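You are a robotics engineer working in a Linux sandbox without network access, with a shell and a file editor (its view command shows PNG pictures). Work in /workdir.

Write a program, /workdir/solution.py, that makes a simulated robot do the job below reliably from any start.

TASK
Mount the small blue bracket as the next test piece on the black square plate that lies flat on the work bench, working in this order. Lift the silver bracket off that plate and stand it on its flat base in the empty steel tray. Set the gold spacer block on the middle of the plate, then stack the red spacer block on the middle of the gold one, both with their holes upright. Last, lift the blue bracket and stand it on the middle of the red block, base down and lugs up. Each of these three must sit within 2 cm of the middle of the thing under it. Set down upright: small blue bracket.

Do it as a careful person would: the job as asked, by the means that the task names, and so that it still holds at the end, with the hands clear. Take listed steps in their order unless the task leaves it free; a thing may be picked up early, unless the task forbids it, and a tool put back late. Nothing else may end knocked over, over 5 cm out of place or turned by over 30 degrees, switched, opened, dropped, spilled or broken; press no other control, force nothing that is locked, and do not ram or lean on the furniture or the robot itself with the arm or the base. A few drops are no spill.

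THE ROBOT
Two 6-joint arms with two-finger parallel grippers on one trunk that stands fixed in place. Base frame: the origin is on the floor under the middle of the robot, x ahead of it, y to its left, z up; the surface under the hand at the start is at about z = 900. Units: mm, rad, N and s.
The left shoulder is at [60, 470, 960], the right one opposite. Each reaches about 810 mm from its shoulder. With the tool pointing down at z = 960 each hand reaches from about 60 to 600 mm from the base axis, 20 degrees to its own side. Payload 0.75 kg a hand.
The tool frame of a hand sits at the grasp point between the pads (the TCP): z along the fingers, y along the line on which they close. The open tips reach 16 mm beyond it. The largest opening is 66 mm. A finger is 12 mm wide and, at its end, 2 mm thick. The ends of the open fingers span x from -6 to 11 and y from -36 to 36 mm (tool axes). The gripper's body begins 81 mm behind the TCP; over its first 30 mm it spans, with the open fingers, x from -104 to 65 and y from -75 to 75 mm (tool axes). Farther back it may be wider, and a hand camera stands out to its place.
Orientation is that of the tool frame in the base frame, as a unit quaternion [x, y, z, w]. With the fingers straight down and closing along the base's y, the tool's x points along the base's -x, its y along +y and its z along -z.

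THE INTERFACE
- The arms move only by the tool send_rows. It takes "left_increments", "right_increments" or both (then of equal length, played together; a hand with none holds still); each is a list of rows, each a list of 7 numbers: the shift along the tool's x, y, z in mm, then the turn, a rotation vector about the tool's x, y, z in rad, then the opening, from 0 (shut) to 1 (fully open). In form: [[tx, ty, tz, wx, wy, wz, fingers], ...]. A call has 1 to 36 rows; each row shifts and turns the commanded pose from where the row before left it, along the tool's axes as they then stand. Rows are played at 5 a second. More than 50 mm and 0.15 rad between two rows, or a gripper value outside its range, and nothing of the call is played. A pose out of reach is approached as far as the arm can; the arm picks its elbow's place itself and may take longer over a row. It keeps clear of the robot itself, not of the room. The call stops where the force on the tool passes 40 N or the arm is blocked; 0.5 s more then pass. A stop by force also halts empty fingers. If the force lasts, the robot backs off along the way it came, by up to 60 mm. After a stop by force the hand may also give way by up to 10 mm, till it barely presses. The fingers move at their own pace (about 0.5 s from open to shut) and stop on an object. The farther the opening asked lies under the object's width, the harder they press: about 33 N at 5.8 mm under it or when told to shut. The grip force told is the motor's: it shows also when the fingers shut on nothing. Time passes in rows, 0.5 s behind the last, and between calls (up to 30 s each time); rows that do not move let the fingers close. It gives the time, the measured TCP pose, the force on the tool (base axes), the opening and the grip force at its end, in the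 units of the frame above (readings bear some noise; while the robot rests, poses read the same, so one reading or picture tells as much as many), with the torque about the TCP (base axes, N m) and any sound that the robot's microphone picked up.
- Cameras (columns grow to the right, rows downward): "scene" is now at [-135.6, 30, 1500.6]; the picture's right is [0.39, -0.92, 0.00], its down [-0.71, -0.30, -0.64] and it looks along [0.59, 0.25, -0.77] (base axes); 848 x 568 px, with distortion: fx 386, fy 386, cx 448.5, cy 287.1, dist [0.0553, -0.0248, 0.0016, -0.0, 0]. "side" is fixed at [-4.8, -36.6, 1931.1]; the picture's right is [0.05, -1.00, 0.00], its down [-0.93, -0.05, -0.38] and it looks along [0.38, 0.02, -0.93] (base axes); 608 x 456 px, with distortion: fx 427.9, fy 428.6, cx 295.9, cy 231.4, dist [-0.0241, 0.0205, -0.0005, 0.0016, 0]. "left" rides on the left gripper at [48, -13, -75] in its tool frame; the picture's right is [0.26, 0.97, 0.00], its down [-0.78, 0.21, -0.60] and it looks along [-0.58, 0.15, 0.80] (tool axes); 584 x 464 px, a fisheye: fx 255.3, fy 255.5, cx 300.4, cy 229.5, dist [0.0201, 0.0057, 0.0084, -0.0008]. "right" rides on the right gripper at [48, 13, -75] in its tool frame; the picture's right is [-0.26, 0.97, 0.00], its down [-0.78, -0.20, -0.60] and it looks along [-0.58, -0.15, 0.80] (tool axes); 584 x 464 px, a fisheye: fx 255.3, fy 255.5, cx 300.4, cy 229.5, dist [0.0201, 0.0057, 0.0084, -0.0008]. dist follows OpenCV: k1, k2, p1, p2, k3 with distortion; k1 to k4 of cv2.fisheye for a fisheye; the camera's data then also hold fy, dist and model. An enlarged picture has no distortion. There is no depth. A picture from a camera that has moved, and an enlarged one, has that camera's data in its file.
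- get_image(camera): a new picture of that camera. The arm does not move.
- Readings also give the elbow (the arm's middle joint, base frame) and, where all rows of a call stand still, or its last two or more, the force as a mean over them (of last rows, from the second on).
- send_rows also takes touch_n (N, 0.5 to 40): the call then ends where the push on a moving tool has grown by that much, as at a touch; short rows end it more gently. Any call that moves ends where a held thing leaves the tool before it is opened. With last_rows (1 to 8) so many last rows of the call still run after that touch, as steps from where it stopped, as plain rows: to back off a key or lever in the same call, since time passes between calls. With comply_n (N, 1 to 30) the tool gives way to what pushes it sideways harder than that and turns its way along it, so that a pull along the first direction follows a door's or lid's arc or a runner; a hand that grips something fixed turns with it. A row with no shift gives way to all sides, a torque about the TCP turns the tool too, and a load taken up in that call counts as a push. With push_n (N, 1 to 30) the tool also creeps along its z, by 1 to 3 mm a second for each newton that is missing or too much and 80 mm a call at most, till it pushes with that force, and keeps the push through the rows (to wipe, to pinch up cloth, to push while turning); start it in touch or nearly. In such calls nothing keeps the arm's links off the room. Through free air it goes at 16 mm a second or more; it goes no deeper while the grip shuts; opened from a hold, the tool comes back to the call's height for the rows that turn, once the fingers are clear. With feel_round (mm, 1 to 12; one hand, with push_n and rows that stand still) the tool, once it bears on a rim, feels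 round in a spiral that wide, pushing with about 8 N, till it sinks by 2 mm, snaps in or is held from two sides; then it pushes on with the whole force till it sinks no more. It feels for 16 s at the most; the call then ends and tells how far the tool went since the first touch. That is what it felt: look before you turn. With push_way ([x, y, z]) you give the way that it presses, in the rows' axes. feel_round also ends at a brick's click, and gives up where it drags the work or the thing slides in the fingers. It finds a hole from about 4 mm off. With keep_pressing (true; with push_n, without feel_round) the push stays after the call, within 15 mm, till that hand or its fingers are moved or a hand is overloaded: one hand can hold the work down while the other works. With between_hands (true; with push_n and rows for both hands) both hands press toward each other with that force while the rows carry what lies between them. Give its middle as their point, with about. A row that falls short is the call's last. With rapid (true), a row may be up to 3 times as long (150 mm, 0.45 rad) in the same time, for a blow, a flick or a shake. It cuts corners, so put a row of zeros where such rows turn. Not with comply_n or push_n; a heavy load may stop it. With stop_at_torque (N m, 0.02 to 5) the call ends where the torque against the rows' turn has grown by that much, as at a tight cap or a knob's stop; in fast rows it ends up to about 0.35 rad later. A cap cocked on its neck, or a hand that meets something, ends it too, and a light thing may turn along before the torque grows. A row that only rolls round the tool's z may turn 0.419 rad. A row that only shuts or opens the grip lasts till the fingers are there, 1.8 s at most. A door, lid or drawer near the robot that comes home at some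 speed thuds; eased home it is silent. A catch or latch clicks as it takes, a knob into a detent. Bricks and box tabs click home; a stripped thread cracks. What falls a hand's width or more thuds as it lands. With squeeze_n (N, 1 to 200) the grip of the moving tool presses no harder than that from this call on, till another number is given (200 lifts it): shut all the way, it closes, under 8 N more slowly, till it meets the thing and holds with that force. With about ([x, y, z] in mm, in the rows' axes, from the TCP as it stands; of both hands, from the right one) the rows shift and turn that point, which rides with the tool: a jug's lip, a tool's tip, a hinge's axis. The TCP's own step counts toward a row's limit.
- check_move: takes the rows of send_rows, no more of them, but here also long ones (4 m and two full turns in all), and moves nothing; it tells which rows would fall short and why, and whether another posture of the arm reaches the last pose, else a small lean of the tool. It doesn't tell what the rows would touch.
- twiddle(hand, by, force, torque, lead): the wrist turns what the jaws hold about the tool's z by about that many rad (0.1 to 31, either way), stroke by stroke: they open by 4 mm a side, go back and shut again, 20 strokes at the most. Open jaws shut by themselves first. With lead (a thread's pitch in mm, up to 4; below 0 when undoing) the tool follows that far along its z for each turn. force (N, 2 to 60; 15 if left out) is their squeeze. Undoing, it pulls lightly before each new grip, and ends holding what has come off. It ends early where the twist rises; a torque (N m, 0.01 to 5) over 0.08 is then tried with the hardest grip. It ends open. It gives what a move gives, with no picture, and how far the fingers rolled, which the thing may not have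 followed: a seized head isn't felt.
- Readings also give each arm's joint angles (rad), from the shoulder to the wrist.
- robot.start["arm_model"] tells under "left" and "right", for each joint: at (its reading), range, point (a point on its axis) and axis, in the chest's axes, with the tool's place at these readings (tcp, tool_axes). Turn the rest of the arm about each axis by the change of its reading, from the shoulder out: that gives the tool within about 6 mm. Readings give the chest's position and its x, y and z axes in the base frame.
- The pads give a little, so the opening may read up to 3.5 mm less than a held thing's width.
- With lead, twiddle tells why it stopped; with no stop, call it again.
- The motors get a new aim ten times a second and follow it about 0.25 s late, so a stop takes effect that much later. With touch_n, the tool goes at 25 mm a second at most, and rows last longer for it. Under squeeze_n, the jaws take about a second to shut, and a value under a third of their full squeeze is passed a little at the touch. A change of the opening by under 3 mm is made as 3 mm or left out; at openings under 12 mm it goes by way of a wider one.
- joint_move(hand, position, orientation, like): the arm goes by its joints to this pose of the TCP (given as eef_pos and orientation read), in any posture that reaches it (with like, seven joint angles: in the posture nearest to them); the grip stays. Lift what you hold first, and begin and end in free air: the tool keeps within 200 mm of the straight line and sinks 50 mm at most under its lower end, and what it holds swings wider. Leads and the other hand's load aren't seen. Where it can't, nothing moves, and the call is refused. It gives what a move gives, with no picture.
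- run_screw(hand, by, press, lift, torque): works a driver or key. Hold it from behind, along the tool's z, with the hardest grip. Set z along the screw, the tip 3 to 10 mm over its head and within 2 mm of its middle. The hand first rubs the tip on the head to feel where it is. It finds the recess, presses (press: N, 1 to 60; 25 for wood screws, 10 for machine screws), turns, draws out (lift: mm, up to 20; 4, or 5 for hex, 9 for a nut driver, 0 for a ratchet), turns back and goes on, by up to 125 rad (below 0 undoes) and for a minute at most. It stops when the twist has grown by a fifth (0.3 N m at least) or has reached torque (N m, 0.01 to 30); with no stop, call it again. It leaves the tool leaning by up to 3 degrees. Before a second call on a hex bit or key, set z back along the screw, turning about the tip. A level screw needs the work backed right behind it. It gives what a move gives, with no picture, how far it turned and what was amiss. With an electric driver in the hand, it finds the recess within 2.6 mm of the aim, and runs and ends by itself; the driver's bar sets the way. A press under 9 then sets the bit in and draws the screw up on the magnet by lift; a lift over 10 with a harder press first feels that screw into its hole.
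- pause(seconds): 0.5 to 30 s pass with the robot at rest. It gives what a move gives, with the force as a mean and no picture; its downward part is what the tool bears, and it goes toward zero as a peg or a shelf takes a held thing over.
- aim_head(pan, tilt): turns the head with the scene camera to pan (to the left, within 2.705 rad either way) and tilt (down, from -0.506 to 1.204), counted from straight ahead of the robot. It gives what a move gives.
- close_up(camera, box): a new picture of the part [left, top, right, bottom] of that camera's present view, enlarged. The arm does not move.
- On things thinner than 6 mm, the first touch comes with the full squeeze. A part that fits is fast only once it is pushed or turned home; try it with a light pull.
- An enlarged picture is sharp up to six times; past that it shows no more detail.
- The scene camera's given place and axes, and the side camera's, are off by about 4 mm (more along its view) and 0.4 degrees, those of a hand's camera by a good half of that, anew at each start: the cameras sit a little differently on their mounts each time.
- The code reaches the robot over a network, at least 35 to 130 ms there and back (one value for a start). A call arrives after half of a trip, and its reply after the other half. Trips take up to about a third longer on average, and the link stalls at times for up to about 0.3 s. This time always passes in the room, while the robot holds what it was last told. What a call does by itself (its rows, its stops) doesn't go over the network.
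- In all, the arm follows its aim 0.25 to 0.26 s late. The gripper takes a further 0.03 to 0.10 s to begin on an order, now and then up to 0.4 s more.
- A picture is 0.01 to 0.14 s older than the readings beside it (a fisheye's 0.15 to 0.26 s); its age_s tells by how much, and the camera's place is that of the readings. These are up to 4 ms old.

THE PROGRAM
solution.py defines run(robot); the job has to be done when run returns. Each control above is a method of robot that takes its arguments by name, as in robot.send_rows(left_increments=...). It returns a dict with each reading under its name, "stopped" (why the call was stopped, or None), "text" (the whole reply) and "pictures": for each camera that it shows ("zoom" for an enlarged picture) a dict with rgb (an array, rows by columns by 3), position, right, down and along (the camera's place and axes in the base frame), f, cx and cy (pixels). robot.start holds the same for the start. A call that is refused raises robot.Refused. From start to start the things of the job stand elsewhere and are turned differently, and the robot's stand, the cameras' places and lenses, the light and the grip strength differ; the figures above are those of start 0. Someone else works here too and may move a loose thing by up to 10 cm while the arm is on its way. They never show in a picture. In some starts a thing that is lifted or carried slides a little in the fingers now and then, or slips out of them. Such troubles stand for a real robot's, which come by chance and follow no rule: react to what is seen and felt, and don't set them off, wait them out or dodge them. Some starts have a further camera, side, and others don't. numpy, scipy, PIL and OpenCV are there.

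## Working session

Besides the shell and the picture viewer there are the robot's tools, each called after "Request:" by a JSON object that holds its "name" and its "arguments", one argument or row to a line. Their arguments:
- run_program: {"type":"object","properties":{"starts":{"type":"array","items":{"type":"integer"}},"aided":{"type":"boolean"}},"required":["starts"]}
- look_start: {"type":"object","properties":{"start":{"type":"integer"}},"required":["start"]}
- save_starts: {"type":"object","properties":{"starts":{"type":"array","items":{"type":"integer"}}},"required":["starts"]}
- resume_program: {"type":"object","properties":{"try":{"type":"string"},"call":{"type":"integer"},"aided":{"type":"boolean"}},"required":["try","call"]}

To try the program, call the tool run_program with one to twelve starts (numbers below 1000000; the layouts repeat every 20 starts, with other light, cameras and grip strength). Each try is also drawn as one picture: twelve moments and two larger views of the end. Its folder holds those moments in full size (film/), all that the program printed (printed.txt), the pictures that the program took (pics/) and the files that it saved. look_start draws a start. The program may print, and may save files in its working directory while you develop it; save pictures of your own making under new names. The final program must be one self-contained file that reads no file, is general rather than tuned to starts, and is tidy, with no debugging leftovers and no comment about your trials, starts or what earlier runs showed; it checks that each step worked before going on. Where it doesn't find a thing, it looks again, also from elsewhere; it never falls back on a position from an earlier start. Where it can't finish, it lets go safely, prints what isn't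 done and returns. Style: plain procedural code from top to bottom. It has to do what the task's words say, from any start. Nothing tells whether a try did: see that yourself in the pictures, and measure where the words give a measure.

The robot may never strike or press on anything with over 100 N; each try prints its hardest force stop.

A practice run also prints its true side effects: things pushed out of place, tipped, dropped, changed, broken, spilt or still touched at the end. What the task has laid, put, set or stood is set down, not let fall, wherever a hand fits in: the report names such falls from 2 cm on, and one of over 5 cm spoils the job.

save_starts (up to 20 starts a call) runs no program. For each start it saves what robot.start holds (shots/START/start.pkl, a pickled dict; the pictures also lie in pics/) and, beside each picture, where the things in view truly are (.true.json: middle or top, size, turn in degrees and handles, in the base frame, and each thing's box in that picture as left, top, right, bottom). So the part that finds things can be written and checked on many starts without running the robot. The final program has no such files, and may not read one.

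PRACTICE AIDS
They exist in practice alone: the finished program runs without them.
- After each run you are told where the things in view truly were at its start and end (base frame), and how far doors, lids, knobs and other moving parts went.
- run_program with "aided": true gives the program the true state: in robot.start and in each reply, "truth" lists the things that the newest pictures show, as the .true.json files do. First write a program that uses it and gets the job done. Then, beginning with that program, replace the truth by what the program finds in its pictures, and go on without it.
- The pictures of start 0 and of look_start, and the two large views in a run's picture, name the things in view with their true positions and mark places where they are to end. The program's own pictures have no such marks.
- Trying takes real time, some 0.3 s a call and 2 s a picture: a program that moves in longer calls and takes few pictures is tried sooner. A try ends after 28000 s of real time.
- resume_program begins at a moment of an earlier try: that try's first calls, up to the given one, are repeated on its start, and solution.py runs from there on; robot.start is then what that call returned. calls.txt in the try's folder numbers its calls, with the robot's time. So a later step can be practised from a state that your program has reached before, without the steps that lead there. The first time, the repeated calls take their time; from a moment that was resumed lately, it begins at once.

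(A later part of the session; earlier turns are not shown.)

```bash
cd /workdir && cat runs/006_start0/log.txt | cut -c1-260 | grep -v truth | head -150
```

```text
  #2 t3 play l n1 goal [ 300.   469.8 1130.     0.    -0.     0. ] miss [ 5.4 -0.3  0.3  0.  -0.3  0.1] lead [-5.4  0.3 -0.3] F [11.3  0.6  7.1] w 66.0
   sup {'blue': 0.75, 'red': 0.87, 'gold': 0.76, 'plate': 0.94, 'tray': 0.84, 'silver': 0.82} dz {'blue': -1, 'red': 3, 'gold': -1, 'plate': -1, 'tray': -2, 'silver': -3}
#9 t3 SURVEY cpu 1.5 {'blue': ([475, 241, 919], 0, 0), 'red': ([367, 279, 913], 70, 0), 'gold': ([338, 169, 913], 37, 0), 'plate': ([466, 166, 903], 90, 0), 'tray': ([470, -15, 911], -1, 0), 'silver': ([466, 166, 924], 90, 0)}
PLAN silver->tray cpu 0.1 {'hand': 'left', 'width': np.float64(28.0), 'opening': np.float64(54.0), 'cost': np.float64(4.5), 'under': 'tray', 'spot': array([439.7, -14.6, 903. ]), 'heading': np.float64(-0.9)} pick [466.3 166.8 933.1 -89.7  25.    0. ]
  #10 t10 play l n17 goal [ 466.2  190.  1013.   -89.7   25.     0. ] miss [-6.2  3.9 -2.2  0.5 -0.6 -0.1] lead [ 0.8 -3.6  1.9] F [-16.7   8.5  -5.5] w 54.1
 #11 look ['silver'] -> [0.63, 146.24] cpu 0.3 err [-1.5 -3.  -2.1] [ 0.8  1.3 -2.1] {'bl': '0.70/91', 'go': '0.73/76', 'pl': '0.92/79', 'tr': '0.71/58', 'si': '0.63/146'} d [-0.1 -0.1 -0. ] 
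  #12 t12 play l n1 goal [466.1 187.  976.7 -89.6  25.    0. ] miss [ 0.1 -2.7  4.5 -1.   0.1  0.5] lead [ 0.7 -0.9 -2.6] F [ 2.7 -1.1  6.9] w 54.1
  #13 t13 play l n1 goal [466.1 187.  976.7 -89.6  25.    0. ] miss [-0.2 -0.8 -1.8 -0.1  0.   0. ] lead [ 0.9 -0.1 -0.8] F [ 5.2 -2.2  5.7] w 54.1
 #14 look ['silver'] -> [0.67, 133.63] cpu 0.2 err [-0.9 -3.8 -1.5] [ 0.8  1.2 -2.3] {'bl': '0.76/72', 'go': '0.72/73', 'pl': '0.94/72', 'tr': '0.71/56', 'si': '0.67/134'} d [-0.3 -0.2 -0. ] 
  #15 t14 play l n1 goal [465.9 171.6 944.  -89.7  25.    0. ] miss [1.2 1.4 3.2 0.3 0.3 0. ] lead [-0.3 -1.5 -4. ] F [ 2.6 -0.4  6.7] w 54.1
  #16 t15 play l n1 goal [465.9 171.6 944.  -89.7  25.    0. ] miss [-0.1 -0.4 -0.8  0.1  0.1 -0.1] lead [-0.2 -1.1 -3.2] F [0.3 0.5 5.1] w 54.1
 #17 look ['silver'] -> [0.66, 131.23] cpu 0.2 err [-1.1 -4.1 -2.3] [ 0.8  1.3 -2.3] {'bl': '0.66/38', 'go': '0.77/34', 'pl': '0.93/60', 'tr': '0.64/55', 'si': '0.66/131'} d [-0.1 -0.1  0. ] 
  #18 t17 play l n1 goal [465.9 166.4 933.1 -89.9  25.    0. ] miss [ 0.5  0.   1.2  0.3  0.  -0.1] lead [-0.6 -1.2 -4.4] F [ 2.4 -0.5  5.9] w 54.1
 #19 look ['silver'] -> [0.69, 124.93] cpu 0.2 err [-1.1 -4.2 -2.2] [ 0.7  1.4 -2.3] {'bl': '0.73/21', 'go': '0.78/26', 'pl': '0.95/55', 'tr': '0.65/54', 'si': '0.69/125'} d [ 0.   0.1 -0. ] 
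  #20 fingers 0 -> 27.5 tool [466.1 166.3 933.9 -90.1  25.   -0.1]
  #21 t20 play l n1 goal [466.1 166.3 956.7 -90.1  25.   -0.1] miss [ -1.7   0.6 -14.9   0.7  -0.7  -1.5] lead [ 1.2 -1.8 11. ] F [-8.3  5.3 -6.8] w 27.5
  #22 t21 play l n1 goal [466.1 166.3 956.7 -90.1  25.   -0.1] miss [  0.3   0.6 -10.    0.6  -0.8  -1.2] lead [ 1.  -2.4 21.1] F [ -0.5   0.5 -10.3] w 27.5
  #23 t22 play l n1 goal [466.1 166.3 956.7 -90.1  25.   -0.1] miss [ 0.6 -0.5  1.9 -0.   0.   0.2] lead [ 0.4 -2.  19.2] F [ 9.3 -3.  -5.3] w 27.5
  #24 t24 play l n8 goal [439.4 -14.2 956.7 -50.   25.   -0. ] miss [-0.2  1.3 11.7 -1.5  1.2  2.6] lead [ 0.6 -3.2  7.5] F [-13.6  20.6  -6. ] w 27.5
 #25 look ['tray'] -> [0.89, 20.86] cpu 0.3 err [-0.9  4.3 -0.2] [ 0.9  1.4 -1.3] {'tr': '0.89/21', 'si': '0.71/112'} d [ 0. -0.  0.] grip [ 3.5 -1.4  8.6] up 24.3 0.0 bottom 940.4
  #26 t26 play l n1 goal [440.5 -13.5 949.2 -50.   24.3   0. ] miss [ 0.1  0.4  2.   0.2 -0.1  0.4] lead [ 0.6 -3.7  5.5] F [-11.9  15.7  -3. ] w 27.5
 #27 look ['tray'] -> [0.88, 17.7] cpu 0.2 err [-0.3  3.8 -0.9] [ 0.9  1.4 -1.2] {'tr': '0.88/18', 'si': '0.72/112'} d [0. 0. 0.] grip [ 3.8 -1.6  7.9] up 25.3 0.1 bottom 922.0
  #28 t27 play l n1 goal [441.  -13.7 937.8 -50.   25.3   0.1] miss [ 0.4 -2.8  1.5 -0.   0.  -0.1] lead [ 0.2 -0.9  4. ] F [ 3.9 -5.2  5.1] w 27.5
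  #29 t28 play l n1 goal [441.  -13.7 937.8 -50.   25.3   0.1] miss [ 0.6 -0.9 -2.8  0.  -0.2 -0.1] lead [-0.4 -0.1  6.8] F [  9.6 -13.7   5.9] w 27.5
  #30 t29 play l n1 goal [441.  -13.7 937.8 -50.   25.3   0.1] miss [ 0.6 -0.8 -2.9  0.   0.1 -0.3] lead [-0.9  0.7  9.7] F [ 15.4 -20.    7.1] w 27.5
  #31 t30 play l n1 goal [441.  -13.7 937.8 -50.   25.3   0.1] miss [ 0.2 -0.2 -2.7 -0.   0.  -0.1] lead [-1.1  0.8 12.3] F [ 14.9 -19.7   5.4] w 27.5
 #32 look ['tray'] -> [0.84, 12.89] cpu 0.2 err [-0.3  3.4 -1.2] [ 0.9  1.4 -1.2] {'tr': '0.84/13', 'si': '0.68/111'} d [ 0. -0. -0.] grip [ 3.3 -1.4  8.5] up 25.0 0.2 bottom 906.4
  #33 t32 play l n1 goal [440.4 -13.3 929.1 -50.   25.    0.2] miss [-0.2 -0.1  5.6  0.   0.4  0.2] lead [-0.8  0.9  6.7] F [ 0.5 -0.7 -0.2] w 27.5
  #34 t33 play l n1 goal [440.4 -13.3 929.1 -50.   25.    0.2] miss [-0.3  0.   5.6  0.   0.4  0.2] lead [-0.5  0.8  1.1] F [  7.3 -10.1   6.5] w 27.5
  #35 t34 play l n1 goal [440.4 -13.3 929.1 -50.   25.    0.2] miss [-0.1  0.1  5.5  0.2  0.4 -0.1] lead [-0.3  0.7 -4.4] F [  5.8 -10.1   9.9] w 27.5
  #36 t35 play l n1 goal [440.4 -13.3 929.1 -50.   25.    0.2] miss [-0.   0.   5.4  0.1  0.5 -0.3] lead [-0.2  0.6 -9.8] F [-7.8 10.4  4.9] w 27.5
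  #37 t36 play l n1 goal [440.4 -13.3 929.1 -50.   25.    0.2] miss [ 0.4 -0.2  5.2 -0.1  0.5 -0.2] lead [ -0.6   0.8 -15. ] F [-13.5  16.5   8.3] w 27.5
  #38 t37 play l n1 goal [440.4 -13.3 929.1 -50.   25.    0.2] miss [ 0.5 -0.6  5.2 -0.4  0.6  0.5] lead [ -1.    1.3 -20.2] F [-5.7  6.8 13.1] w 27.5
  #39 t38 play l n1 goal [440.4 -13.3 929.1 -50.   25.    0.2] miss [ 1.  -0.7  4.7 -0.1  0.5  0. ] lead [ -2.    2.  -24.9] F [-8.3  9.2 14.6] w 27.5
   !! None ["left hand out of reach, approached as far as the arm can: row 1 (row 1: the arm can't take that pose from this posture; short by 0.0 mm and 0.07 rad)"]
  #40 fingers 54.0 -> 53.6 tool [441.5 -14.4 934.4 -50.1  25.8   0.2]
  #41 t42 play l n1 goal [441.5 -14.4 964.4 -50.1  25.8   0.2] miss [ -2.4   3.  -39.1   0.2  -0.3  -0.3] lead [ 0.3 -0.6 13.7] F [ 14.3 -19.9   3. ] w 53.6
  #42 t43 play l n1 goal [441.5 -14.4 964.4 -50.1  25.8   0.2] miss [ -3.    4.5 -16.1   0.2  -1.7  -0. ] lead [ 3.4 -5.2 29.8] F [-1.6  0.9 -8.6] w 53.6
  #43 t45 play l n1 goal [ 437.8   -9.7 1060.   -50.1   25.8    0.2] miss [-3.3  4.6 16.3 -0.1  1.5  0.3] lead [ 6.7 -9.7 13.5] F [-10.8  14.3 -11.8] w 53.6
  #44 t49 play l n1 goal [ 300.   469.8 1130.     0.    -0.     0. ] miss [  1.9   1.8 -16.8  -0.    0.1  -3.3] lead [  4.8 -11.5  30.4] F [11.5  0.3  6.1] w 53.6
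   sup {'blue': 0.75, 'red': 0.87, 'gold': 0.76, 'plate': 0.94, 'tray': 0.84, 'silver': 0.72} dz {'blue': -1, 'red': 3, 'gold': -1, 'plate': -1, 'tray': -2, 'silver': -2}
#51 t49 SURVEY cpu 1.4 {'blue': ([475, 241, 919], 0, 0), 'red': ([367, 279, 913], 70, 0), 'gold': ([338, 169, 913], 37, 0), 'plate': ([466, 166, 903], 0, 0), 'tray': ([470, -15, 911], -1, 0), 'silver': ([443, -17, 922], 129, 0)}
PLAN gold->plate cpu 0.1 {'hand': 'left', 'width': np.float64(40.0), 'opening': np.float64(66.0), 'cost': np.float64(0.2), 'under': 'plate', 'spot': array([465.8, 165.9, 905. ]), 'heading': np.float64(-0.9)} pick [338.1 168.2 923.3 -52.1  15.   -0. ]
  #52 t55 play l n13 goal [ 329.3  179.5 1006.4  -52.1   15.    -0. ] miss [-0.6 -2.1 13.2  0.2  0.9  3.3] lead [ 5.4 -9.4 17.1] F [-8.8 10.5 -4.3] w 65.6
 #53 look ['gold'] -> [0.84, 74.75] cpu 0.3 err [ 0.   3.9 -1.7] [ 1.1  1.8 -1.2] {'bl': '0.72/129', 're': '0.81/90', 'go': '0.84/75', 'pl': '0.92/64', 'tr': '0.66/62', 'si': '0.40/126'} d [ 0.1 -0.  -0. ] 
  #54 t56 play l n1 goal [330.6 178.  969.7 -52.4  15.   -0. ] miss [ 4.4 -4.9  6.5 -0.5  0.9  0.4] lead [ 1.  -4.5 10.7] F [ 0.3 -2.1  6.7] w 65.6
  #55 t58 play l n1 goal [330.6 178.  969.7 -52.4  15.   -0. ] miss [-0.  -0.7 -1.5  0.1 -0.3 -0.4] lead [ 1.1 -3.8 12.2] F [ 1.5 -4.1  6. ] w 65.6
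 #56 look ['gold'] -> [0.76, 72.06] cpu 0.2 err [ 1.   3.1 -2.7] [ 1.1  1.7 -1.4] {'bl': '0.71/58', 're': '0.82/71', 'go': '0.76/72', 'pl': '0.87/31', 'tr': '0.65/63', 'si': '0.57/115'} d [ 0.3 -0.2  0. ] 
  #57 t59 play l n1 goal [336.5 170.5 934.9 -52.5  15.   -0. ] miss [ 1.3 -0.2  2.3  0.1 -0.   0. ] lead [-0.2 -3.6 10. ] F [ 1.5 -2.   6.8] w 65.6
 #58 look ['gold'] -> [0.76, 68.16] cpu 0.2 err [ 1.2  2.9 -3. ] [ 1.1  1.7 -1.5] {'bl': '0.70/37', 're': '0.80/41', 'go': '0.76/68', 'pl': '0.81/29', 'tr': '0.55/57', 'si': '0.47/103'} d [ 0.1 -0.  -0. ] 
  #59 t60 play l n1 goal [338.5 168.  923.3 -52.5  15.   -0. ] miss [1.1 0.4 0.4 0.  0.1 0.1] lead [-1.3 -4.   9.6] F [ 1.2 -0.9  6.5] w 65.6
 #60 look ['gold'] -> [0.72, 65.76] cpu 0.2 err [ 1.3  2.8 -3. ] [ 1.   1.6 -1.5] {'bl': '0.77/19', 're': '0.86/28', 'go': '0.72/66', 'pl': '0.71/28', 'tr': '0.58/55', 'si': '0.38/95'} d [ 0.1 -0.   0. ] 
  #61 fingers 0 -> 39.3 tool [339.6 168.2 922.8 -52.4  15.2  -0. ]
  #62 t63 play l n1 goal [339.6 168.2 950.8 -52.4  15.2  -0. ] miss [ -3.1   3.4 -17.8  -0.1  -2.5  -0.1] lead [ 1.9 -7.4 28.3] F [  1.1  -0.9 -11. ] w 39.3
  #63 t64 play l n1 goal [339.6 168.2 950.8 -52.4  15.2  -0. ] miss [-0.9  0.7 -0.8 -0.2 -0.1 -0. ] lead [ 2.8 -8.1 29.1] F [  1.1   0.1 -11.1] w 39.3
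  #64 t66 play l n5 goal [466.4 165.2 950.8 -50.   15.2  -0. ] miss [-1.8 -2.  20.1  0.   1.8  0.1] lead [ 4.6 -6.1  9. ] F [-15.5   9.6  -5.9] w 39.3
 #65 look ['plate'] -> [0.89, 51.74] cpu 0.3 err [ 0.1  1.5 -2.4] [ 1.1  1.7 -1.5] {'bl': '0.64/155', 'go': '0.78/65', 'pl': '0.89/52', 'tr': '0.51/25'} d [-0.1  0.2  0. ] grip [ 3.  -1.1 10.3] up 16.0 0.0 bottom 947.9
  #66 t68 play l n1 goal [466.5 166.7 946.2 -50.   16.    0. ] miss [ 3.5 -3.2  4.5  0.2  0.5 -0.4] lead [ 1.1 -2.9  4.5] F [ 1.6 -2.6  5.7] w 39.3
  #67 t69 play l n1 goal [466.5 166.7 946.2 -50.   16.    0. ] miss [ 0.4  0.1 -4.1  0.3 -0.2 -0.3] lead [ 0.6 -3.   8.6] F [ 5.6 -3.5  4.6] w 39.3
 #68 look ['plate'] -> [0.92, 43.95] cpu 0.2 err [ 0.7  1.1 -2.7] [ 1.1  1.6 -1.6] {'bl': '0.69/149', 'go': '0.78/58', 'pl': '0.92/44', 'tr': '0.53/13'} d [ 0.1 -0.1  0. ] grip [ 3.7 -1.7  9.2] up 16.5 -0.0 bottom 919.1
  #69 t70 play l n1 goal [467.6 166.5 934.4 -50.   16.5  -0. ] miss [ 1.  -0.6  3.2 -0.1 -0.1  0.2] lead [-0.4 -2.4  5.4] F [ 2.9 -0.1  4.2] w 39.3
  #70 t71 play l n1 goal [467.6 166.5 934.4 -50.   16.5  -0. ] miss [ 0.4 -0.3  0.2 -0.   0.1  0.4] lead [-0.8 -2.1  5.3] F [ 3.1 -1.6  5.8] w 39.3
 #71 look ['plate'] -> [0.92, 40.54] cpu 0.2 err [ 0.6  1.1 -2.7] [ 1.1  1.6 -1.7] {'bl': '0.69/145', 'go': '0.77/58', 'pl': '0.92/41', 'tr': '0.55/13'} d [ 0. -0.  0.] grip [ 4.1 -1.8  9.2] up 16.6 -0.0 bottom 912.0
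  #72 t73 play l n1 goal [467.9 166.2 925.5 -50.   16.6  -0. ] miss [ 0.6 -1.2  3.5 -0.2  0.7  0. ] lead [-1.3 -0.9  1.7] F [ 1.8 -1.9 10.7] w 39.3
  #73 t74 play l n1 goal [467.9 166.2 925.5 -50.   16.6  -0. ] miss [ 0.5 -1.1  3.4 -0.2  0.6  0.1] lead [-1.8  0.2 -1.7] F [-10.2   7.1   4.9] w 39.3
  #74 fingers 66.0 -> 66.0 tool [467.9 165.6 923.2 -50.1  16.6  -0.4]
  #75 t76 play l n1 goal [467.9 165.6 953.2 -50.1  16.6  -0.4] miss [ -4.4   4.4 -23.1  -0.   -2.7  -0.6] lead [ 3.1 -4.7 27.1] F [-2.1  1.5 -8.4] w 66.0
  #76 t77 play l n1 goal [467.9 165.6 953.2 -50.1  16.6  -0.4] miss [-0.   1.7  0.2  0.2 -0.3  0.1] lead [ 3.1 -6.4 26.9] F [-0.9  1.7 -8.6] w 66.0
  #77 t79 play l n1 goal [ 467.9  165.6 1060.   -50.1   16.6   -0.4] miss [-2.   1.9  0.3 -0.2  0.5  0. ] lead [ 5.1 -8.3 26.6] F [-1.7  0.3 -8.9] w 66.0
  #78 t82 play l n1 goal [ 300.   469.8 1130.     0.    -0.     0. ] miss [ 0.2  3.9 -4.9  0.3  0.4 -2.8] lead [  4.9 -12.1  31.5] F [10.9 -0.4  6.7] w 66.0
   sup {'blue': 0.75, 'red': 0.86, 'gold': 0.81, 'plate': 0.95, 'tray': 0.85, 'silver': 0.72} dz {'blue': -1, 'red': 3, 'gold': -1, 'plate': -1, 'tray': -2, 'silver': -1}
#85 t82 SURVEY cpu 1.4 {'blue': ([475, 241, 919], 0, 0), 'red': ([367, 279, 913], 70, 0), 'gold': ([465, 166, 918], 40, 0), 'plate': ([466, 166, 903], 0, 0), 'tray': ([470, -15, 911], -1, 0), 'silver': ([443, -17, 922], 129, 0)}
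PLAN red->gold cpu 0.1 {'hand': 'left', 'width': np.float64(40.0), 'opening': np.float64(66.0), 'cost': np.float64(0.1), 'under': 'gold', 'spot': array([465. , 166.2, 930. ]), 'heading': np.float64(-0.7)} pick [367.9 279.  923.3 -19.2  15.    0. ]
  #86 t87 play l n9 goal [ 354.5  283.7 1006.4  -19.2   15.     0. ] miss [ 0.3 -4.  18.5  0.3  1.7  1.5] lead [ 4.6 -8.1 13.1] F [ 0.6 -0.1  6.7] w 66.0
 #87 look ['red'] -> [0.83, 75.13] cpu 0.3 err [-0.5  6.4 -1.5] [ 1.3  1.8 -1.1] {'bl': '0.63/155', 're': '0.83/75', 'go': '0.69/26', 'pl': '0.82/40', 'tr': '0.50/6'} d [-0.1  0.   0. ] 
  #88 t89 play l n1 goal [356.1 283.1 969.7 -19.3  15.   -0. ] miss [ 4.3 -4.8 -0.9  0.   0.1  0. ] lead [ 0.4 -3.4 14. ] F [ 0.1 -2.5  6.5] w 66.0
  #89 t90 play l n1 goal [356.1 283.1 969.7 -19.3  15.   -0. ] miss [ 0.   0.  -7.8  0.1 -1.   0.3] lead [ 0.5 -3.5 21.8] F [ 9.4 -7.   2.8] w 66.0
  #90 t91 play l n1 goal [356.1 283.1 969.7 -19.3  15.   -0. ] miss [-0.3  0.2 -3.  -0.4 -0.4  0.1] lead [ 0.9 -3.8 24.8] F [ 7.9 -6.7 -2.2] w 66.0
 #91 look ['red'] -> [0.82, 72.06] cpu 0.2 err [-0.5  4.8 -2.3] [ 1.3  1.8 -1.4] {'bl': '0.60/159', 're': '0.82/72', 'go': '0.79/46', 'pl': '0.88/40'} d [-0.1 -0.1  0. ] 
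  #92 t93 play l n1 goal [364.8 280.  934.9 -19.4  15.   -0. ] miss [ 0.6 -1.7 12.5 -0.   1.4 -0.7] lead [ 0.3 -2.1 12.3] F [ 1.4 -1.7  7.4] w 66.0
  #93 t94 play l n1 goal [364.8 280.  934.9 -19.4  15.   -0. ] miss [ 0.8 -0.3 -0.6  0.1 -0.3  0.1] lead [-0.5 -1.9 12.9] F [-0.3  0.5  4. ] w 66.0
 #94 look ['red'] -> [0.82, 67.66] cpu 0.2 err [-0.6  4.7 -2.3] [ 1.3  1.8 -1.5] {'bl': '0.62/150', 're': '0.82/68', 'go': '0.74/40', 'pl': '0.88/35'} d [-0.1 -0.1 -0. ] 
  #95 t95 play l n1 goal [367.7 278.9 923.3 -19.4  15.   -0. ] miss [ 0.2 -0.6  0.7  0.1  0.1 -0. ] lead [-0.6 -1.3 12.2] F [ 1.4 -2.9  6.6] w 66.0
 #96 look ['red'] -> [0.81, 65.55] cpu 0.2 err [-0.6  4.3 -2.2] [ 1.3  1.8 -1.5] {'bl': '0.62/146', 're': '0.81/66', 'go': '0.68/41', 'pl': '0.87/35'} d [-0. -0. -0.] 
  #97 fingers 0 -> 39.3 tool [368.1 278.1 923.6 -19.4  15.2   0.1]
  #98 t98 play l n1 goal [368.1 278.1 951.6 -19.4  15.2   0.1] miss [ -4.4   3.3 -16.2  -0.1  -2.3   0.7] lead [ 3.4 -4.8 28.9] F [ -0.5  -0.3 -11.3] w 39.3
  #99 t99 play l n1 goal [368.1 278.1 951.6 -19.4  15.2   0.1] miss [-0.6  0.6  0.3  0.1  0.1 -0.1] lead [ 4.  -5.5 28.6] F [  0.8  -0.1 -10.3] w 39.3
  #100 t101 play l n7 goal [466.  165.4 971.6 -40.   15.2   0. ] miss [ 1.3  2.2 17.8  0.1  1.9  0.8] lead [ 2.8 -7.7 10.8] F [-14.7  11.8  -6.4] w 39.3
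 #101 look ['gold', 'plate'] -> [0.81, 105.27] cpu 0.3 err [ 0.9  3.1 -2.5] [ 1.1  1.8 -1.2] {'bl': '0.60/171', 're': '0.79/59', 'go': '0.72/50', 'pl': '0.89/56', 'tr': '0.50/33', 'si': '0.43/16'} d [ 0.1 -0.2  0. ] grip [ 3.8 -1.5 10.4] up 16.3 -0.0 bottom 96
  #102 t103 play l n1 goal [466.6 166.7 971.6 -40.   16.3  -0. ] miss [ 1.1 -3.6  6.2 -0.3  0.4  0.1] lead [ 1.6 -4.1  4.5] F [ 1.6 -3.   6.5] w 39.3
  #103 t104 play l n1 goal [466.6 166.7 971.6 -40.   16.3  -0. ] miss [-0.3 -0.7 -3.1 -0.2  0.1  0. ] lead [ 1.9 -3.5  7.6] F [ 1.3 -0.6  2.8] w 39.3
 #104 look ['gold', 'plate'] -> [0.8, 88.98] cpu 0.2 err [ 1.   2.7 -2.6] [ 1.1  1.9 -1.3] {'bl': '0.69/166', 're': '0.74/59', 'go': '0.64/36', 'pl': '0.91/53', 'tr': '0.48/26'} d [-0. -0. -0.] grip [ 3.8 -1.5 10.6] up 16.4 0.0 bottom 944.7
  #105 t106 play l n1 goal [466.5 166.7 960.7 -40.   16.4   0. ] miss [ 0.3 -0.2  2.8 -0.1 -0.1 -0.1] lead [ 1.6 -3.3  4.8] F [ 2.8 -2.   5.6] w 39.3
  #106 t106 play l n1 goal [466.5 166.7 960.7 -40.   16.4   0. ] miss [ 0.   0.1  0.6 -0.  -0.1 -0.1] lead [ 1.5 -3.4  4.2] F [ 1.4 -2.5  5.6] w 39.3
 #107 look ['gold', 'plate'] -> [0.8, 83.66] cpu 0.2 err [ 1.2  2.7 -2.6] [ 1.2  1.9 -1.4] {'bl': '0.67/165', 're': '0.75/59', 'go': '0.61/33', 'pl': '0.92/50', 'tr': '0.52/23'} d [-0. -0. -0.] grip [ 4.  -1.3 10.5] up 16.4 -0.0 bottom 937.5
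  #108 t108 play l n1 goal [466.5 166.4 951.7 -40.   16.4  -0. ] miss [1.3 0.2 1.8 0.3 0.5 0.2] lead [ 0.3 -3.6  2.5] F [ 8.6 -5.5 13.6] w 39.3
  #109 t109 play l n1 goal [466.5 166.4 950.5 -40.   16.4  -0. ] miss [ 1.5 -0.   3.   0.2  0.6  0.2] lead [-1.2 -3.6 -0.5] F [ 6.9 -4.3 13.6] w 39.3
  #110 t110 play l n1 goal [466.5 166.4 950.5 -40.   16.4  -0. ] miss [ 1.1 -0.   3.   0.1  0.5  0.1] lead [-2.3 -3.6 -3.5] F [-6.3  6.7  5.7] w 39.3
  #111 fingers 66.0 -> 66.0 tool [467.4 166.1 953.8 -39.8  17.   -0.1]
  #112 t113 play l n1 goal [467.4 166.1 983.8 -39.8  17.   -0.1] miss [ -4.1   2.5 -18.   -0.3  -2.4  -0.2] lead [ 2.  -5.9 14.2] F [-8.4  7.2 -6.5] w 66.0
  #113 t114 play l n1 goal [467.4 166.1 983.8 -39.8  17.   -0.1] miss [-1.   0.2 -9.8 -0.  -1.7  0. ] lead [ 3.  -6.1 24. ] F [ 5.3 -2.9 -3.5] w 66.0
  #114 t116 play l n1 goal [ 467.4  166.1 1060.   -39.8   17.    -0.1] miss [-1.4  0.4 -1.5 -0.4  0.  -0.1] lead [ 4.4 -6.5 25.5] F [-1.3  0.2 -9.8] w 66.0
  #115 t119 play l n1 goal [ 300.   469.8 1130.     0.    -0.     0. ] miss [-1.6  6.1 -4.   0.   1.1 -2.4] lead [  6.  -12.6  29.5] F [11.3 -0.1  7.1] w 66.0
   sup {'blue': 0.75, 'red': 0.85, 'gold': 0.77, 'plate': 0.96, 'tray': 0.84, 'silver': 0.71} dz {'blue': -1, 'red': -1, 'gold': -4, 'plate': -1, 'tray': -2, 'silver': -2}
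#124 t119 SURVEY cpu 2.0 {'blue': ([475, 241, 919], 0, 0), 'red': ([465, 166, 943], 50, 0), 'gold': ([464, 165, 917], 40, 0), 'plate': ([466, 166, 903], 0, 0), 'tray': ([470, -15, 911], 178, 0), 'silver': ([443, -17, 922], 129, 0)}
PLAN blue->red cpu 0.1 {'hand': 'left', 'width': np.float64(28.0), 'opening': np.float64(44.0), 'cost': np.float64(6.0), 'under': 'red', 'spot': array([465.5, 166.2, 955. ]), 'heading': np.float64(-0.7)} pick [474.1 241.3 928.1   0.1  25.   -0. ]
  #125 t126 play l n12 goal [ 450.9  241.2 1019.1    0.1   25.    -0. ] miss [-4.2 -3.5 15.8  1.3 -0.3  0.2] lead [10.3 -9.1 13.6] F [-11.    9.3  -4.5] w 44.0
 #126 look ['blue'] -> [0.69, 136.95] cpu 0.3 err [-1.4  8.  -0.2] [ 1.3  1.6 -0.9] {'bl': '0.69/137', 're': '0.82/75', 'go': '0.60/46', 'pl': '0.85/52', 'tr': '0.55/22'} d [0. 0. 0.] 
  #127 t127 play l n1 goal [453.9 241.3 971.7   0.1  25.    0. ] miss [ 6.8 -6.   7.7 -0.2  1.  -0.2] lead [ 3.6 -3.2  5.9] F [ 1.4 -2.2  6.5] w 44.0
  #128 t128 play l n1 goal [453.9 241.3 971.7   0.1  25.    0. ] miss [ 0.7 -0.3 -4.9 -0.2 -0.4  0.6] lead [ 3.1 -3.  10.8] F [ 5.2 -5.5  4.3] w 44.0
  #129 t130 play l n1 goal [453.9 241.3 971.7   0.1  25.    0. ] miss [-0.2  0.9 -8.  -0.2 -0.6  0.6] lead [ 3.5 -3.9 18.8] F [ 9.6 -6.7  2.4] w 44.0
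 #130 look ['blue'] -> [0.75, 136.88] cpu 0.2 err [-0.6  7.1 -1.1] [ 1.5  1.5 -1. ] {'bl': '0.75/137', 're': '0.78/31', 'go': '0.69/42', 'pl': '0.93/60', 'tr': '0.16/4'} d [-0.   0.1  0. ] 
  #131 t131 play l n1 goal [469.1 241.4 939.    0.3  25.   -0. ] miss [ 1.2 -0.1 10.3  0.7  0.9 -1.2] lead [ 2.3 -3.9  8.5] F [-3.   1.1  3.3] w 44.0
  #132 t132 play l n1 goal [469.1 241.4 939.    0.3  25.   -0. ] miss [ 1.9  1.2  0.6  0.2  0.3 -0.1] lead [ 0.5 -5.1  7.9] F [-0.6  1.8  4.4] w 44.0
 #133 look ['blue'] -> [0.77, 131.82] cpu 0.2 err [-0.3  6.9 -0.9] [ 1.7  1.6 -1. ] {'bl': '0.77/132', 're': '0.76/27', 'go': '0.54/35', 'pl': '0.85/41'} d [0.  0.1 0. ] 
  #134 t133 play l n1 goal [474.2 241.5 928.2   0.1  25.    0. ] miss [-1.2 -0.9 -2.1 -0.4 -0.5  0.7] lead [ 1.8 -4.3 10. ] F [-7.4  3.3  1.6] w 44.0
  #135 t134 play l n1 goal [474.2 241.5 928.2   0.1  25.    0. ] miss [ 1.  -1.5 -1.4 -0.  -0.2  0. ] lead [ 0.9 -2.8 11.4] F [ 2.2 -2.9  3.8] w 44.0
  #136 t136 play l n1 goal [474.2 241.5 928.2   0.1  25.    0. ] miss [ 0.9 -1.  -1.8 -0.  -0.2  0. ] lead [ 0.1 -1.8 13.2] F [ 6.8 -5.3  1.9] w 44.0
  #137 t137 play l n1 goal [474.2 241.5 928.2   0.1  25.    0. ] miss [-0.4  1.6 -4.5 -0.3 -0.3  0.5] lead [ 0.5 -3.4 17.7] F [10.5 -6.6  1. ] w 44.0
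 #138 look ['blue'] -> [0.78, 125.02] cpu 0.2 err [ 0.   6.6 -1.3] [ 1.7  1.7 -1. ] {'bl': '0.78/125', 're': '0.79/10', 'go': '0.38/29', 'pl': '0.88/33'} d [ 0.1  0.  -0. ] 
  #139 fingers 0 -> 27.5 tool [473.6 242.6 923.2  -0.1  24.7   0.6]
  #140 t140 play l n1 goal [473.6 242.6 976.3  -0.1  24.7   0.6] miss [ -4.3   2.2 -11.   -0.2  -0.9   0.6] lead [ 5.1 -5.7 28.7] F [-1.  -1.2 -9.2] w 27.5
  #141 t141 play l n1 goal [473.6 242.6 976.3  -0.1  24.7   0.6] miss [-0.7  0.1  0.1  0.  -0.1  0. ] lead [ 5.9 -5.8 28.6] F [ -1.3   1.  -10.5] w 27.5
  #142 t143 play l n6 goal [464.5 167.  996.2 -40.   24.7   0. ] miss [ 0.5  3.5 19.3 -0.1  2.6  0.9] lead [ 5.4 -9.4  9.3] F [-13.9   9.9  -5.9] w 27.5
 #143 look ['red', 'gold', 'plate'] -> [0.76, 134.9] cpu 0.3 err [ 1.2  2.6 -4.1] [ 1.4  1.7 -0.9] {'bl': '0.74/108', 're': '0.75/46', 'go': '0.64/37', 'pl': '0.85/52', 'tr': '0.46/42', 'si': '0.47/115'} d [-0.1 -0.2  0. ] grip [ 0.1 -1.4  4.7] up 23.5 0.2 bot
  #144 t145 play l n1 goal [464.9 168.2 996.4 -40.   23.5   0.2] miss [-0.9 -3.2 -0.4 -0.5  0.1  0.1] lead [ 6.3 -6.2  9.7] F [-13.6   9.5  -6.2] w 27.5
 #145 look ['red', 'gold', 'plate'] -> [0.79, 130.81] cpu 0.3 err [ 1.1  2.6 -3.3] [ 1.2  1.6 -1.2] {'bl': '0.67/108', 're': '0.77/33', 'go': '0.71/36', 'pl': '0.85/62', 'tr': '0.53/36', 'si': '0.42/52'} d [ 0.  -0.1  0. ] grip [ 0.9 -1.5  4.2] up 23.6 0.4 bot
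  #146 t146 play l n1 goal [465.7 167.6 985.2 -40.   23.6   0.4] miss [ 1.8 -3.3  5.6 -0.5  0.5  0. ] lead [ 4.6 -3.   4.1] F [ 2.1 -3.2  5.7] w 27.5
  #147 t147 play l n1 goal [465.7 167.6 985.2 -40.   23.6   0.4] miss [ 1.4 -0.5 -0.2  0.2  0.  -0.1] lead [ 3.2 -2.5  4.3] F [ 2.8 -1.9  4.7] w 27.5
 #148 look ['red', 'gold', 'plate'] -> [0.78, 128.67] cpu 0.3 err [ 1.   2.3 -3.1] [ 1.2  1.5 -1.3] {'bl': '0.66/109', 're': '0.80/34', 'go': '0.63/34', 'pl': '0.85/61', 'tr': '0.54/33', 'si': '0.40/34'} d [0.1 0.1 0. ] grip [ 0.9 -1.4  4.3] up 23.3 0.5 bottom
  #149 t149 play l n1 goal [465.8 167.6 976.3 -40.   23.3   0.5] miss [ 0.7 -0.3  2.   0.2  0.4 -0. ] lead [ 2.4 -2.2  2.3] F [ 4.  -2.8  8.9] w 27.5
  #150 t150 play l n1 goal [465.8 167.6 975.4 -40.   23.3   0.5] miss [ 1.2 -0.5  2.8  0.2  0.6 -0.1] lead [ 1.2 -1.6 -0.5] F [ 5.  -5.7 13.1] w 27.5
  #151 t151 play l n1 goal [465.8 167.6 975.2 -40.   23.3   0.5] miss [ 1.   0.1  2.7 -0.   0.4  0. ] lead [ 0.2 -1.7 -3.2] F [0.1 0.3 8.9] w 27.5
  #152 fingers 44.0 -> 43.5 tool [466.5 167.2 978.2 -39.7  23.7   0.2]
  #153 t154 play l n1 goal [ 466.5  167.2 1008.2  -39.7   23.7    0.2] miss [ -4.7   4.3 -22.6  -0.4  -2.8   0.3] lead [ 5.2 -5.6 19.1] F [-6.3  4.7 -7.5] w 43.5
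  #154 t155 play l n1 goal [ 466.5  167.2 1008.2  -39.7   23.7    0.2] miss [-0.   1.2 -7.5 -0.1 -1.   0.3] lead [ 5.2 -6.8 26.6] F [ 0.   0.5 -8.9] w 43.5
  #155 t156 play l n1 goal [ 466.5  167.2 1060.   -39.7   23.7    0.2] miss [-2.2  1.6  1.1 -0.1  0.1 -0.2] lead [ 7.4 -8.4 25.5] F [-0.3  0.2 -9.1] w 43.5
  #156 t159 play l n1 goal [ 300.   469.8 1130.     0.    -0.     0. ] miss [ 0.7  3.4 -5.9 -0.1  0.7 -2.6] lead [  6.7 -11.8  31.4] F [ 8.5 -0.8  4.7] w 43.5
   sup {'blue': 0.77, 'red': 0.78, 'gold': 0.77, 'plate': 0.96, 'tray': 0.85, 'silver': 0.71} dz {'blue': -2, 'red': -4, 'gold': -4, 'plate': -1, 'tray': -2, 'silver': -1}
#165 t159 SURVEY cpu 2.0 {'blue': ([468, 166, 974], 140, 0), 'red': ([466, 166, 943], 50, 0), 'gold': ([465, 165, 917], 39, 0), 'plate': ([466, 166, 903], 0, 0), 'tray': ([470, -15, 911], -1, 0), 'silver': ([443, -17, 922], 129, 0)}
SAYS Done: the silver bracket stands in the tray, and the blue one on the stack.
END t 159.3
```

View /workdir/runs/006_start0/film.png

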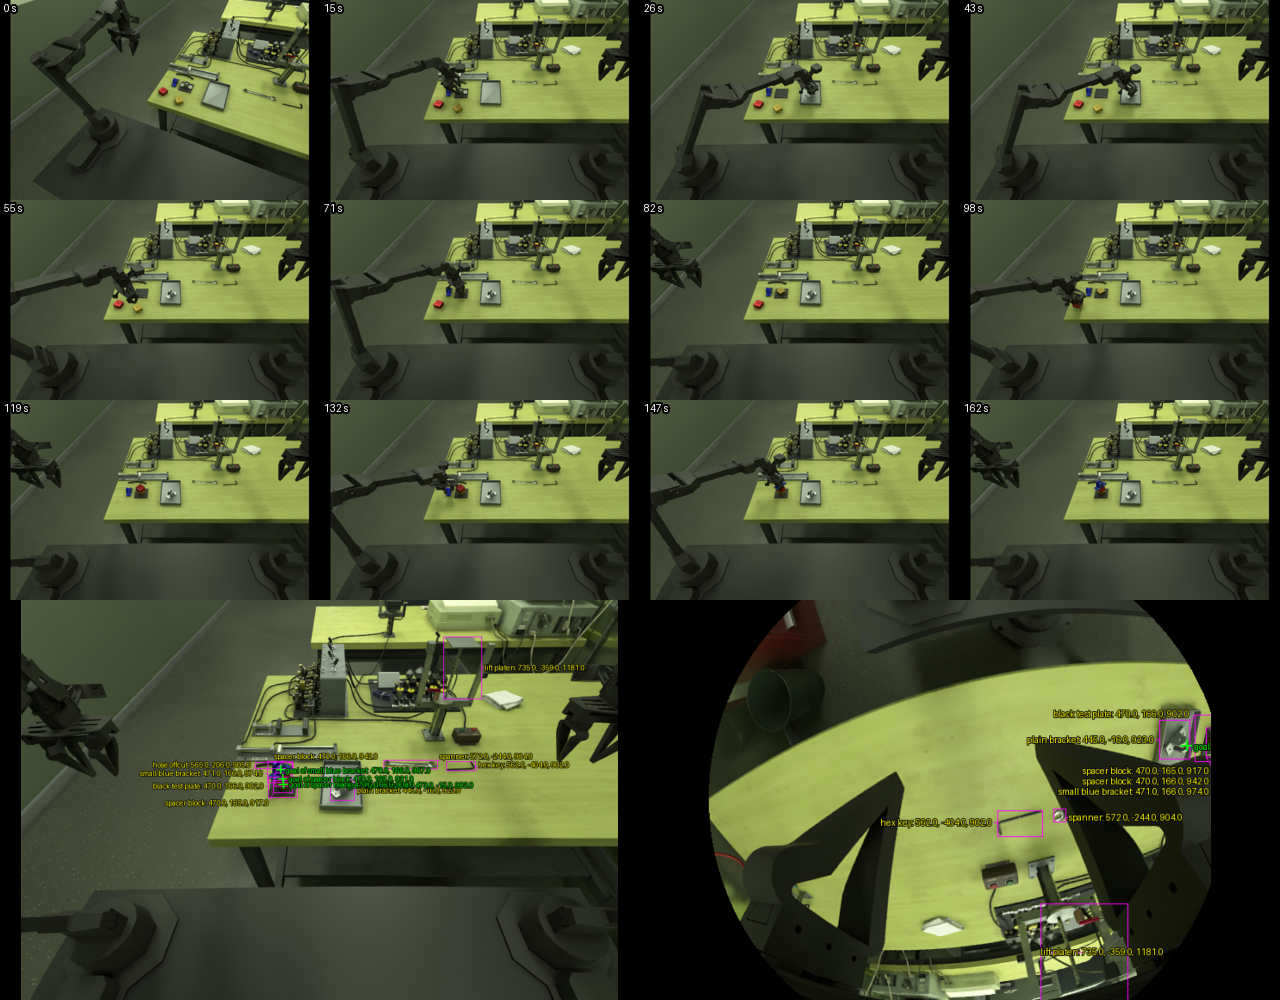

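```bash
cd /workdir && cat runs/006_start1/log.txt | cut -c1-260 | grep -v truth | head -150
```

```text
  #2 t5 play l n1 goal [ 299.8  470.1 1130.     0.    -0.     0. ] miss [ 3.1  3.  -4.4 -0.  -0.8 -0.9] lead [-3.1 -3.   4.4] F [ 6.5 -1.9 -0.3] w 66.0
  #3 t7 play r n1 goal [ 299.6 -469.9 1130.     0.    -0.     0. ] miss [ 3.1 -1.3 -0.7  0.  -0.6  0.5] lead [-3.1  1.3  0.7] F [9.6 1.6 3.8] w 66.0
   sup {'blue': 0.71, 'red': 0.83, 'gold': 0.81, 'plate': 0.91, 'tray': 0.63, 'silver': 0.76} dz {'blue': -2, 'red': 0, 'gold': -4, 'plate': -3, 'tray': -5, 'silver': -6}
#10 t7 SURVEY cpu 1.5 {'blue': ([452, 141, 919], 0, 0), 'red': ([370, 26, 912], 70, 0), 'gold': ([311, -177, 913], 7, 0), 'plate': ([417, -125, 903], 89, 0), 'tray': ([312, -346, 911], 147, 0), 'silver': ([417, -126, 924], 89, 0)}
PLAN silver->tray cpu 0.1 {'hand': 'right', 'width': np.float64(28.0), 'opening': np.float64(54.0), 'cost': np.float64(0.7), 'under': 'tray', 'spot': array([ 311.7, -345.5,  903. ]), 'heading': np.float64(0.5)} pick [ 417.5 -124.9  932.3   90.    15.    -0. ]
  #11 t14 play r n16 goal [ 417.5 -139.2 1015.4   90.    15.    -0. ] miss [-2.3  1.   1.2 -0.5  0.6 -0.4] lead [-0.8  0.3 -0.5] F [-15.2 -11.3  -6.7] w 53.9
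 #12 look ['silver'] -> [0.68, 147.83] cpu 0.3 err [-5.9  1.2 -0.8] [-4.7 -1.1  3.1] {'bl': '0.67/180', 're': '0.71/78', 'go': '0.80/65', 'pl': '0.90/89', 'si': '0.68/148'} d [0.2 0.1 0. ] 
  #13 t15 play r n1 goal [ 417.6 -137.3  978.7   89.9   15.    -0. ] miss [-0.7  2.8  4.3  0.6 -0.  -0.4] lead [-0.1 -2.5 -4.7] F [-5.9 -4.  -0.1] w 53.9
  #14 t16 play r n1 goal [ 417.6 -137.3  978.7   89.9   15.    -0. ] miss [-0.3 -0.5 -0.  -0.1 -0.1  0.1] lead [ 0.2 -2.  -4.7] F [5.1 3.9 6.5] w 53.9
 #15 look ['silver'] -> [0.75, 140.75] cpu 0.2 err [-6.6  1.5 -2. ] [-4.6 -1.1  3.4] {'bl': '0.68/172', 're': '0.68/70', 'go': '0.82/44', 'pl': '0.90/78', 'si': '0.75/141'} d [-0.2 -0.1 -0. ] 
  #16 t18 play r n1 goal [ 417.5 -128.   943.9   89.9   15.    -0. ] miss [ 2.  -3.1  1.2 -0.1  0.4 -0. ] lead [-1.9  1.2 -6. ] F [3.6 2.2 6.6] w 53.9
  #17 t19 play r n1 goal [ 417.5 -128.   943.9   89.9   15.    -0. ] miss [-2.1  0.6 -4.6 -0.  -0.3  0.3] lead [ 0.2  0.6 -1.4] F [-6.  -5.3  0.8] w 53.9
  #18 t20 play r n1 goal [ 417.5 -128.   943.9   89.9   15.    -0. ] miss [-2.3  0.5 -4.6  0.1 -0.4  0.4] lead [2.5 0.  3.2] F [-12.1  -8.7  -4.6] w 53.9
 #19 look ['silver'] -> [0.78, 131.77] cpu 0.2 err [-7.3  2.2 -2.5] [-4.6 -1.2  3.8] {'bl': '0.67/162', 're': '0.69/71', 'go': '0.83/21', 'pl': '0.93/59', 'si': '0.78/132'} d [-0.1 -0.1 -0. ] 
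  #20 t21 play r n1 goal [ 417.4 -124.9  932.3   90.1   15.    -0. ] miss [ 0.8  0.3  6.7  0.2  0.5 -0.4] lead [ 1.7 -0.2 -3.5] F [-7.4 -5.1  2.7] w 53.9
  #21 t22 play r n1 goal [ 417.4 -124.9  932.3   90.1   15.    -0. ] miss [ 1.5  0.8  2.9 -0.1  0.3 -0.4] lead [ 0.2 -1.  -6.4] F [-1.7 -0.8  2.7] w 53.9
  #22 t23 play r n1 goal [ 417.4 -124.9  932.3   90.1   15.    -0. ] miss [-0.1 -0.4 -0.1 -0.3 -0.  -0. ] lead [ 0.3 -0.5 -6.3] F [2.1 3.  6.4] w 53.9
 #23 look ['silver'] -> [0.75, 128.2] cpu 0.2 err [-7.3  2.2 -2.2] [-4.6 -1.2  3.9] {'bl': '0.66/160', 're': '0.69/64', 'go': '0.75/16', 'pl': '0.93/56', 'si': '0.75/128'} d [-0. -0. -0.] 
  #24 fingers 0 -> 27.5 tool [ 418.  -125.4  931.8   89.9   15.1   -0.1]
  #25 t26 play r n1 goal [ 418.  -125.4  954.6   89.9   15.1   -0.1] miss [ -3.   -1.8 -12.1  -0.2  -1.2   1.6] lead [2.7 1.3 6.5] F [-9.5 -8.1 -6.8] w 27.5
  #26 t27 play r n1 goal [ 418.  -125.4  954.6   89.9   15.1   -0.1] miss [ 0.9 -0.3 -7.3 -0.2 -0.8  0.6] lead [ 1.7  1.6 13.8] F [-2.6 -1.8 -6.5] w 27.5
  #27 t28 play r n1 goal [ 418.  -125.4  954.6   89.9   15.1   -0.1] miss [ 2.   0.4 -4.9 -0.1 -0.4  0.2] lead [-0.3  1.3 18.7] F [ 1.8  2.2 -8.3] w 27.5
  #28 t31 play r n10 goal [ 311.9 -345.4  964.6   30.    15.1   -0. ] miss [ 2.2  2.5 15.4  0.7  1.6 -1.3] lead [-2.5 -1.3  3.3] F [11.9  6.   0.4] w 27.5
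 #29 look ['tray'] -> [0.9, 28.82] cpu 0.3 err [-6.8  1.4  5.5] [-4.5 -1.3  4.2] {'go': '0.36/19', 'tr': '0.90/29', 'si': '0.78/120'} d [-0.  0. -0.] grip [ 2.3 -2.8  7. ] up 15.0 -0.0 bottom 960.0
  #30 t32 play r n1 goal [ 310.7 -342.9  947.3   30.    15.    -0. ] miss [-2.8 -1.6  8.5 -0.1  0.6 -0.5] lead [ 0.3  0.4 -5.1] F [ 1.9 -0.1  7.3] w 27.5
  #31 t34 play r n1 goal [ 310.7 -342.9  947.3   30.    15.    -0. ] miss [ 0.4  2.1 -1.5 -0.2  0.1  0.1] lead [-0.  -1.7 -3.6] F [-0.8  0.8  4.9] w 27.5
 #32 look ['tray'] -> [0.81, 21.57] cpu 0.3 err [-7.   1.7  6. ] [-4.5 -1.3  4.3] {'tr': '0.81/22', 'si': '0.73/120'} d [0.1 0.1 0. ] grip [ 2.  -2.8  7.3] up 14.8 0.0 bottom 919.6
  #33 t35 play r n1 goal [ 310.5 -343.   936.6   30.    14.8    0. ] miss [-0.5  0.7  1.1 -0.1  0.1  0.2] lead [ 0.4 -2.4 -4.7] F [0.4 0.5 6.4] w 27.5
 #34 look ['tray'] -> [0.87, 17.75] cpu 0.2 err [-7.1  1.6  5.6] [-4.5 -1.3  4.4] {'tr': '0.87/18', 'si': '0.72/120'} d [ 0.  0. -0.] grip [ 2.  -2.9  7.4] up 15.1 0.1 bottom 910.3
  #35 t36 play r n1 goal [ 310.4 -342.9  927.7   30.    15.1    0.1] miss [ 2.3  0.9  5.6  0.1  0.8 -0.1] lead [ -1.9  -3.2 -10.3] F [ 2.6  1.7 21.8] w 27.5
  #36 t37 play r n1 goal [ 310.4 -342.9  927.7   30.    15.1    0.1] miss [ 3.4  1.1  5.3  0.2  1.4 -0.1] lead [ -5.2  -4.2 -15.6] F [-0.6 -1.2 29.1] w 27.5
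  #37 t38 play r n1 goal [ 310.4 -342.9  927.7   30.    15.1    0.1] miss [ 3.5  1.   5.3  0.2  1.4 -0.3] lead [ -8.7  -5.2 -20.9] F [-1.8 -1.5 35.2] w 27.5
  #38 t40 play r n1 goal [ 310.4 -342.9  927.7   30.    15.1    0.1] miss [3.6 1.  5.3 0.1 1.4 0. ] lead [-12.3  -6.1 -26.2] F [-12.   -4.5  33.1] w 27.5
   !! stopped in row 2 (right hand): the force on the tool passed its limit at 40 N (the readings are from after the stop); the commanded pose is now the measured one ['stops so far: 1, the hardest at 40 N', 'stopped in row 2 (right hand): the force on the too
SAYS the right arm was stopped: stopped in row 2 (right hand): the force on the tool passed its limit at 40 N (the readings are from after the stop); the commanded pose is now the measured one
END t 40.8
```

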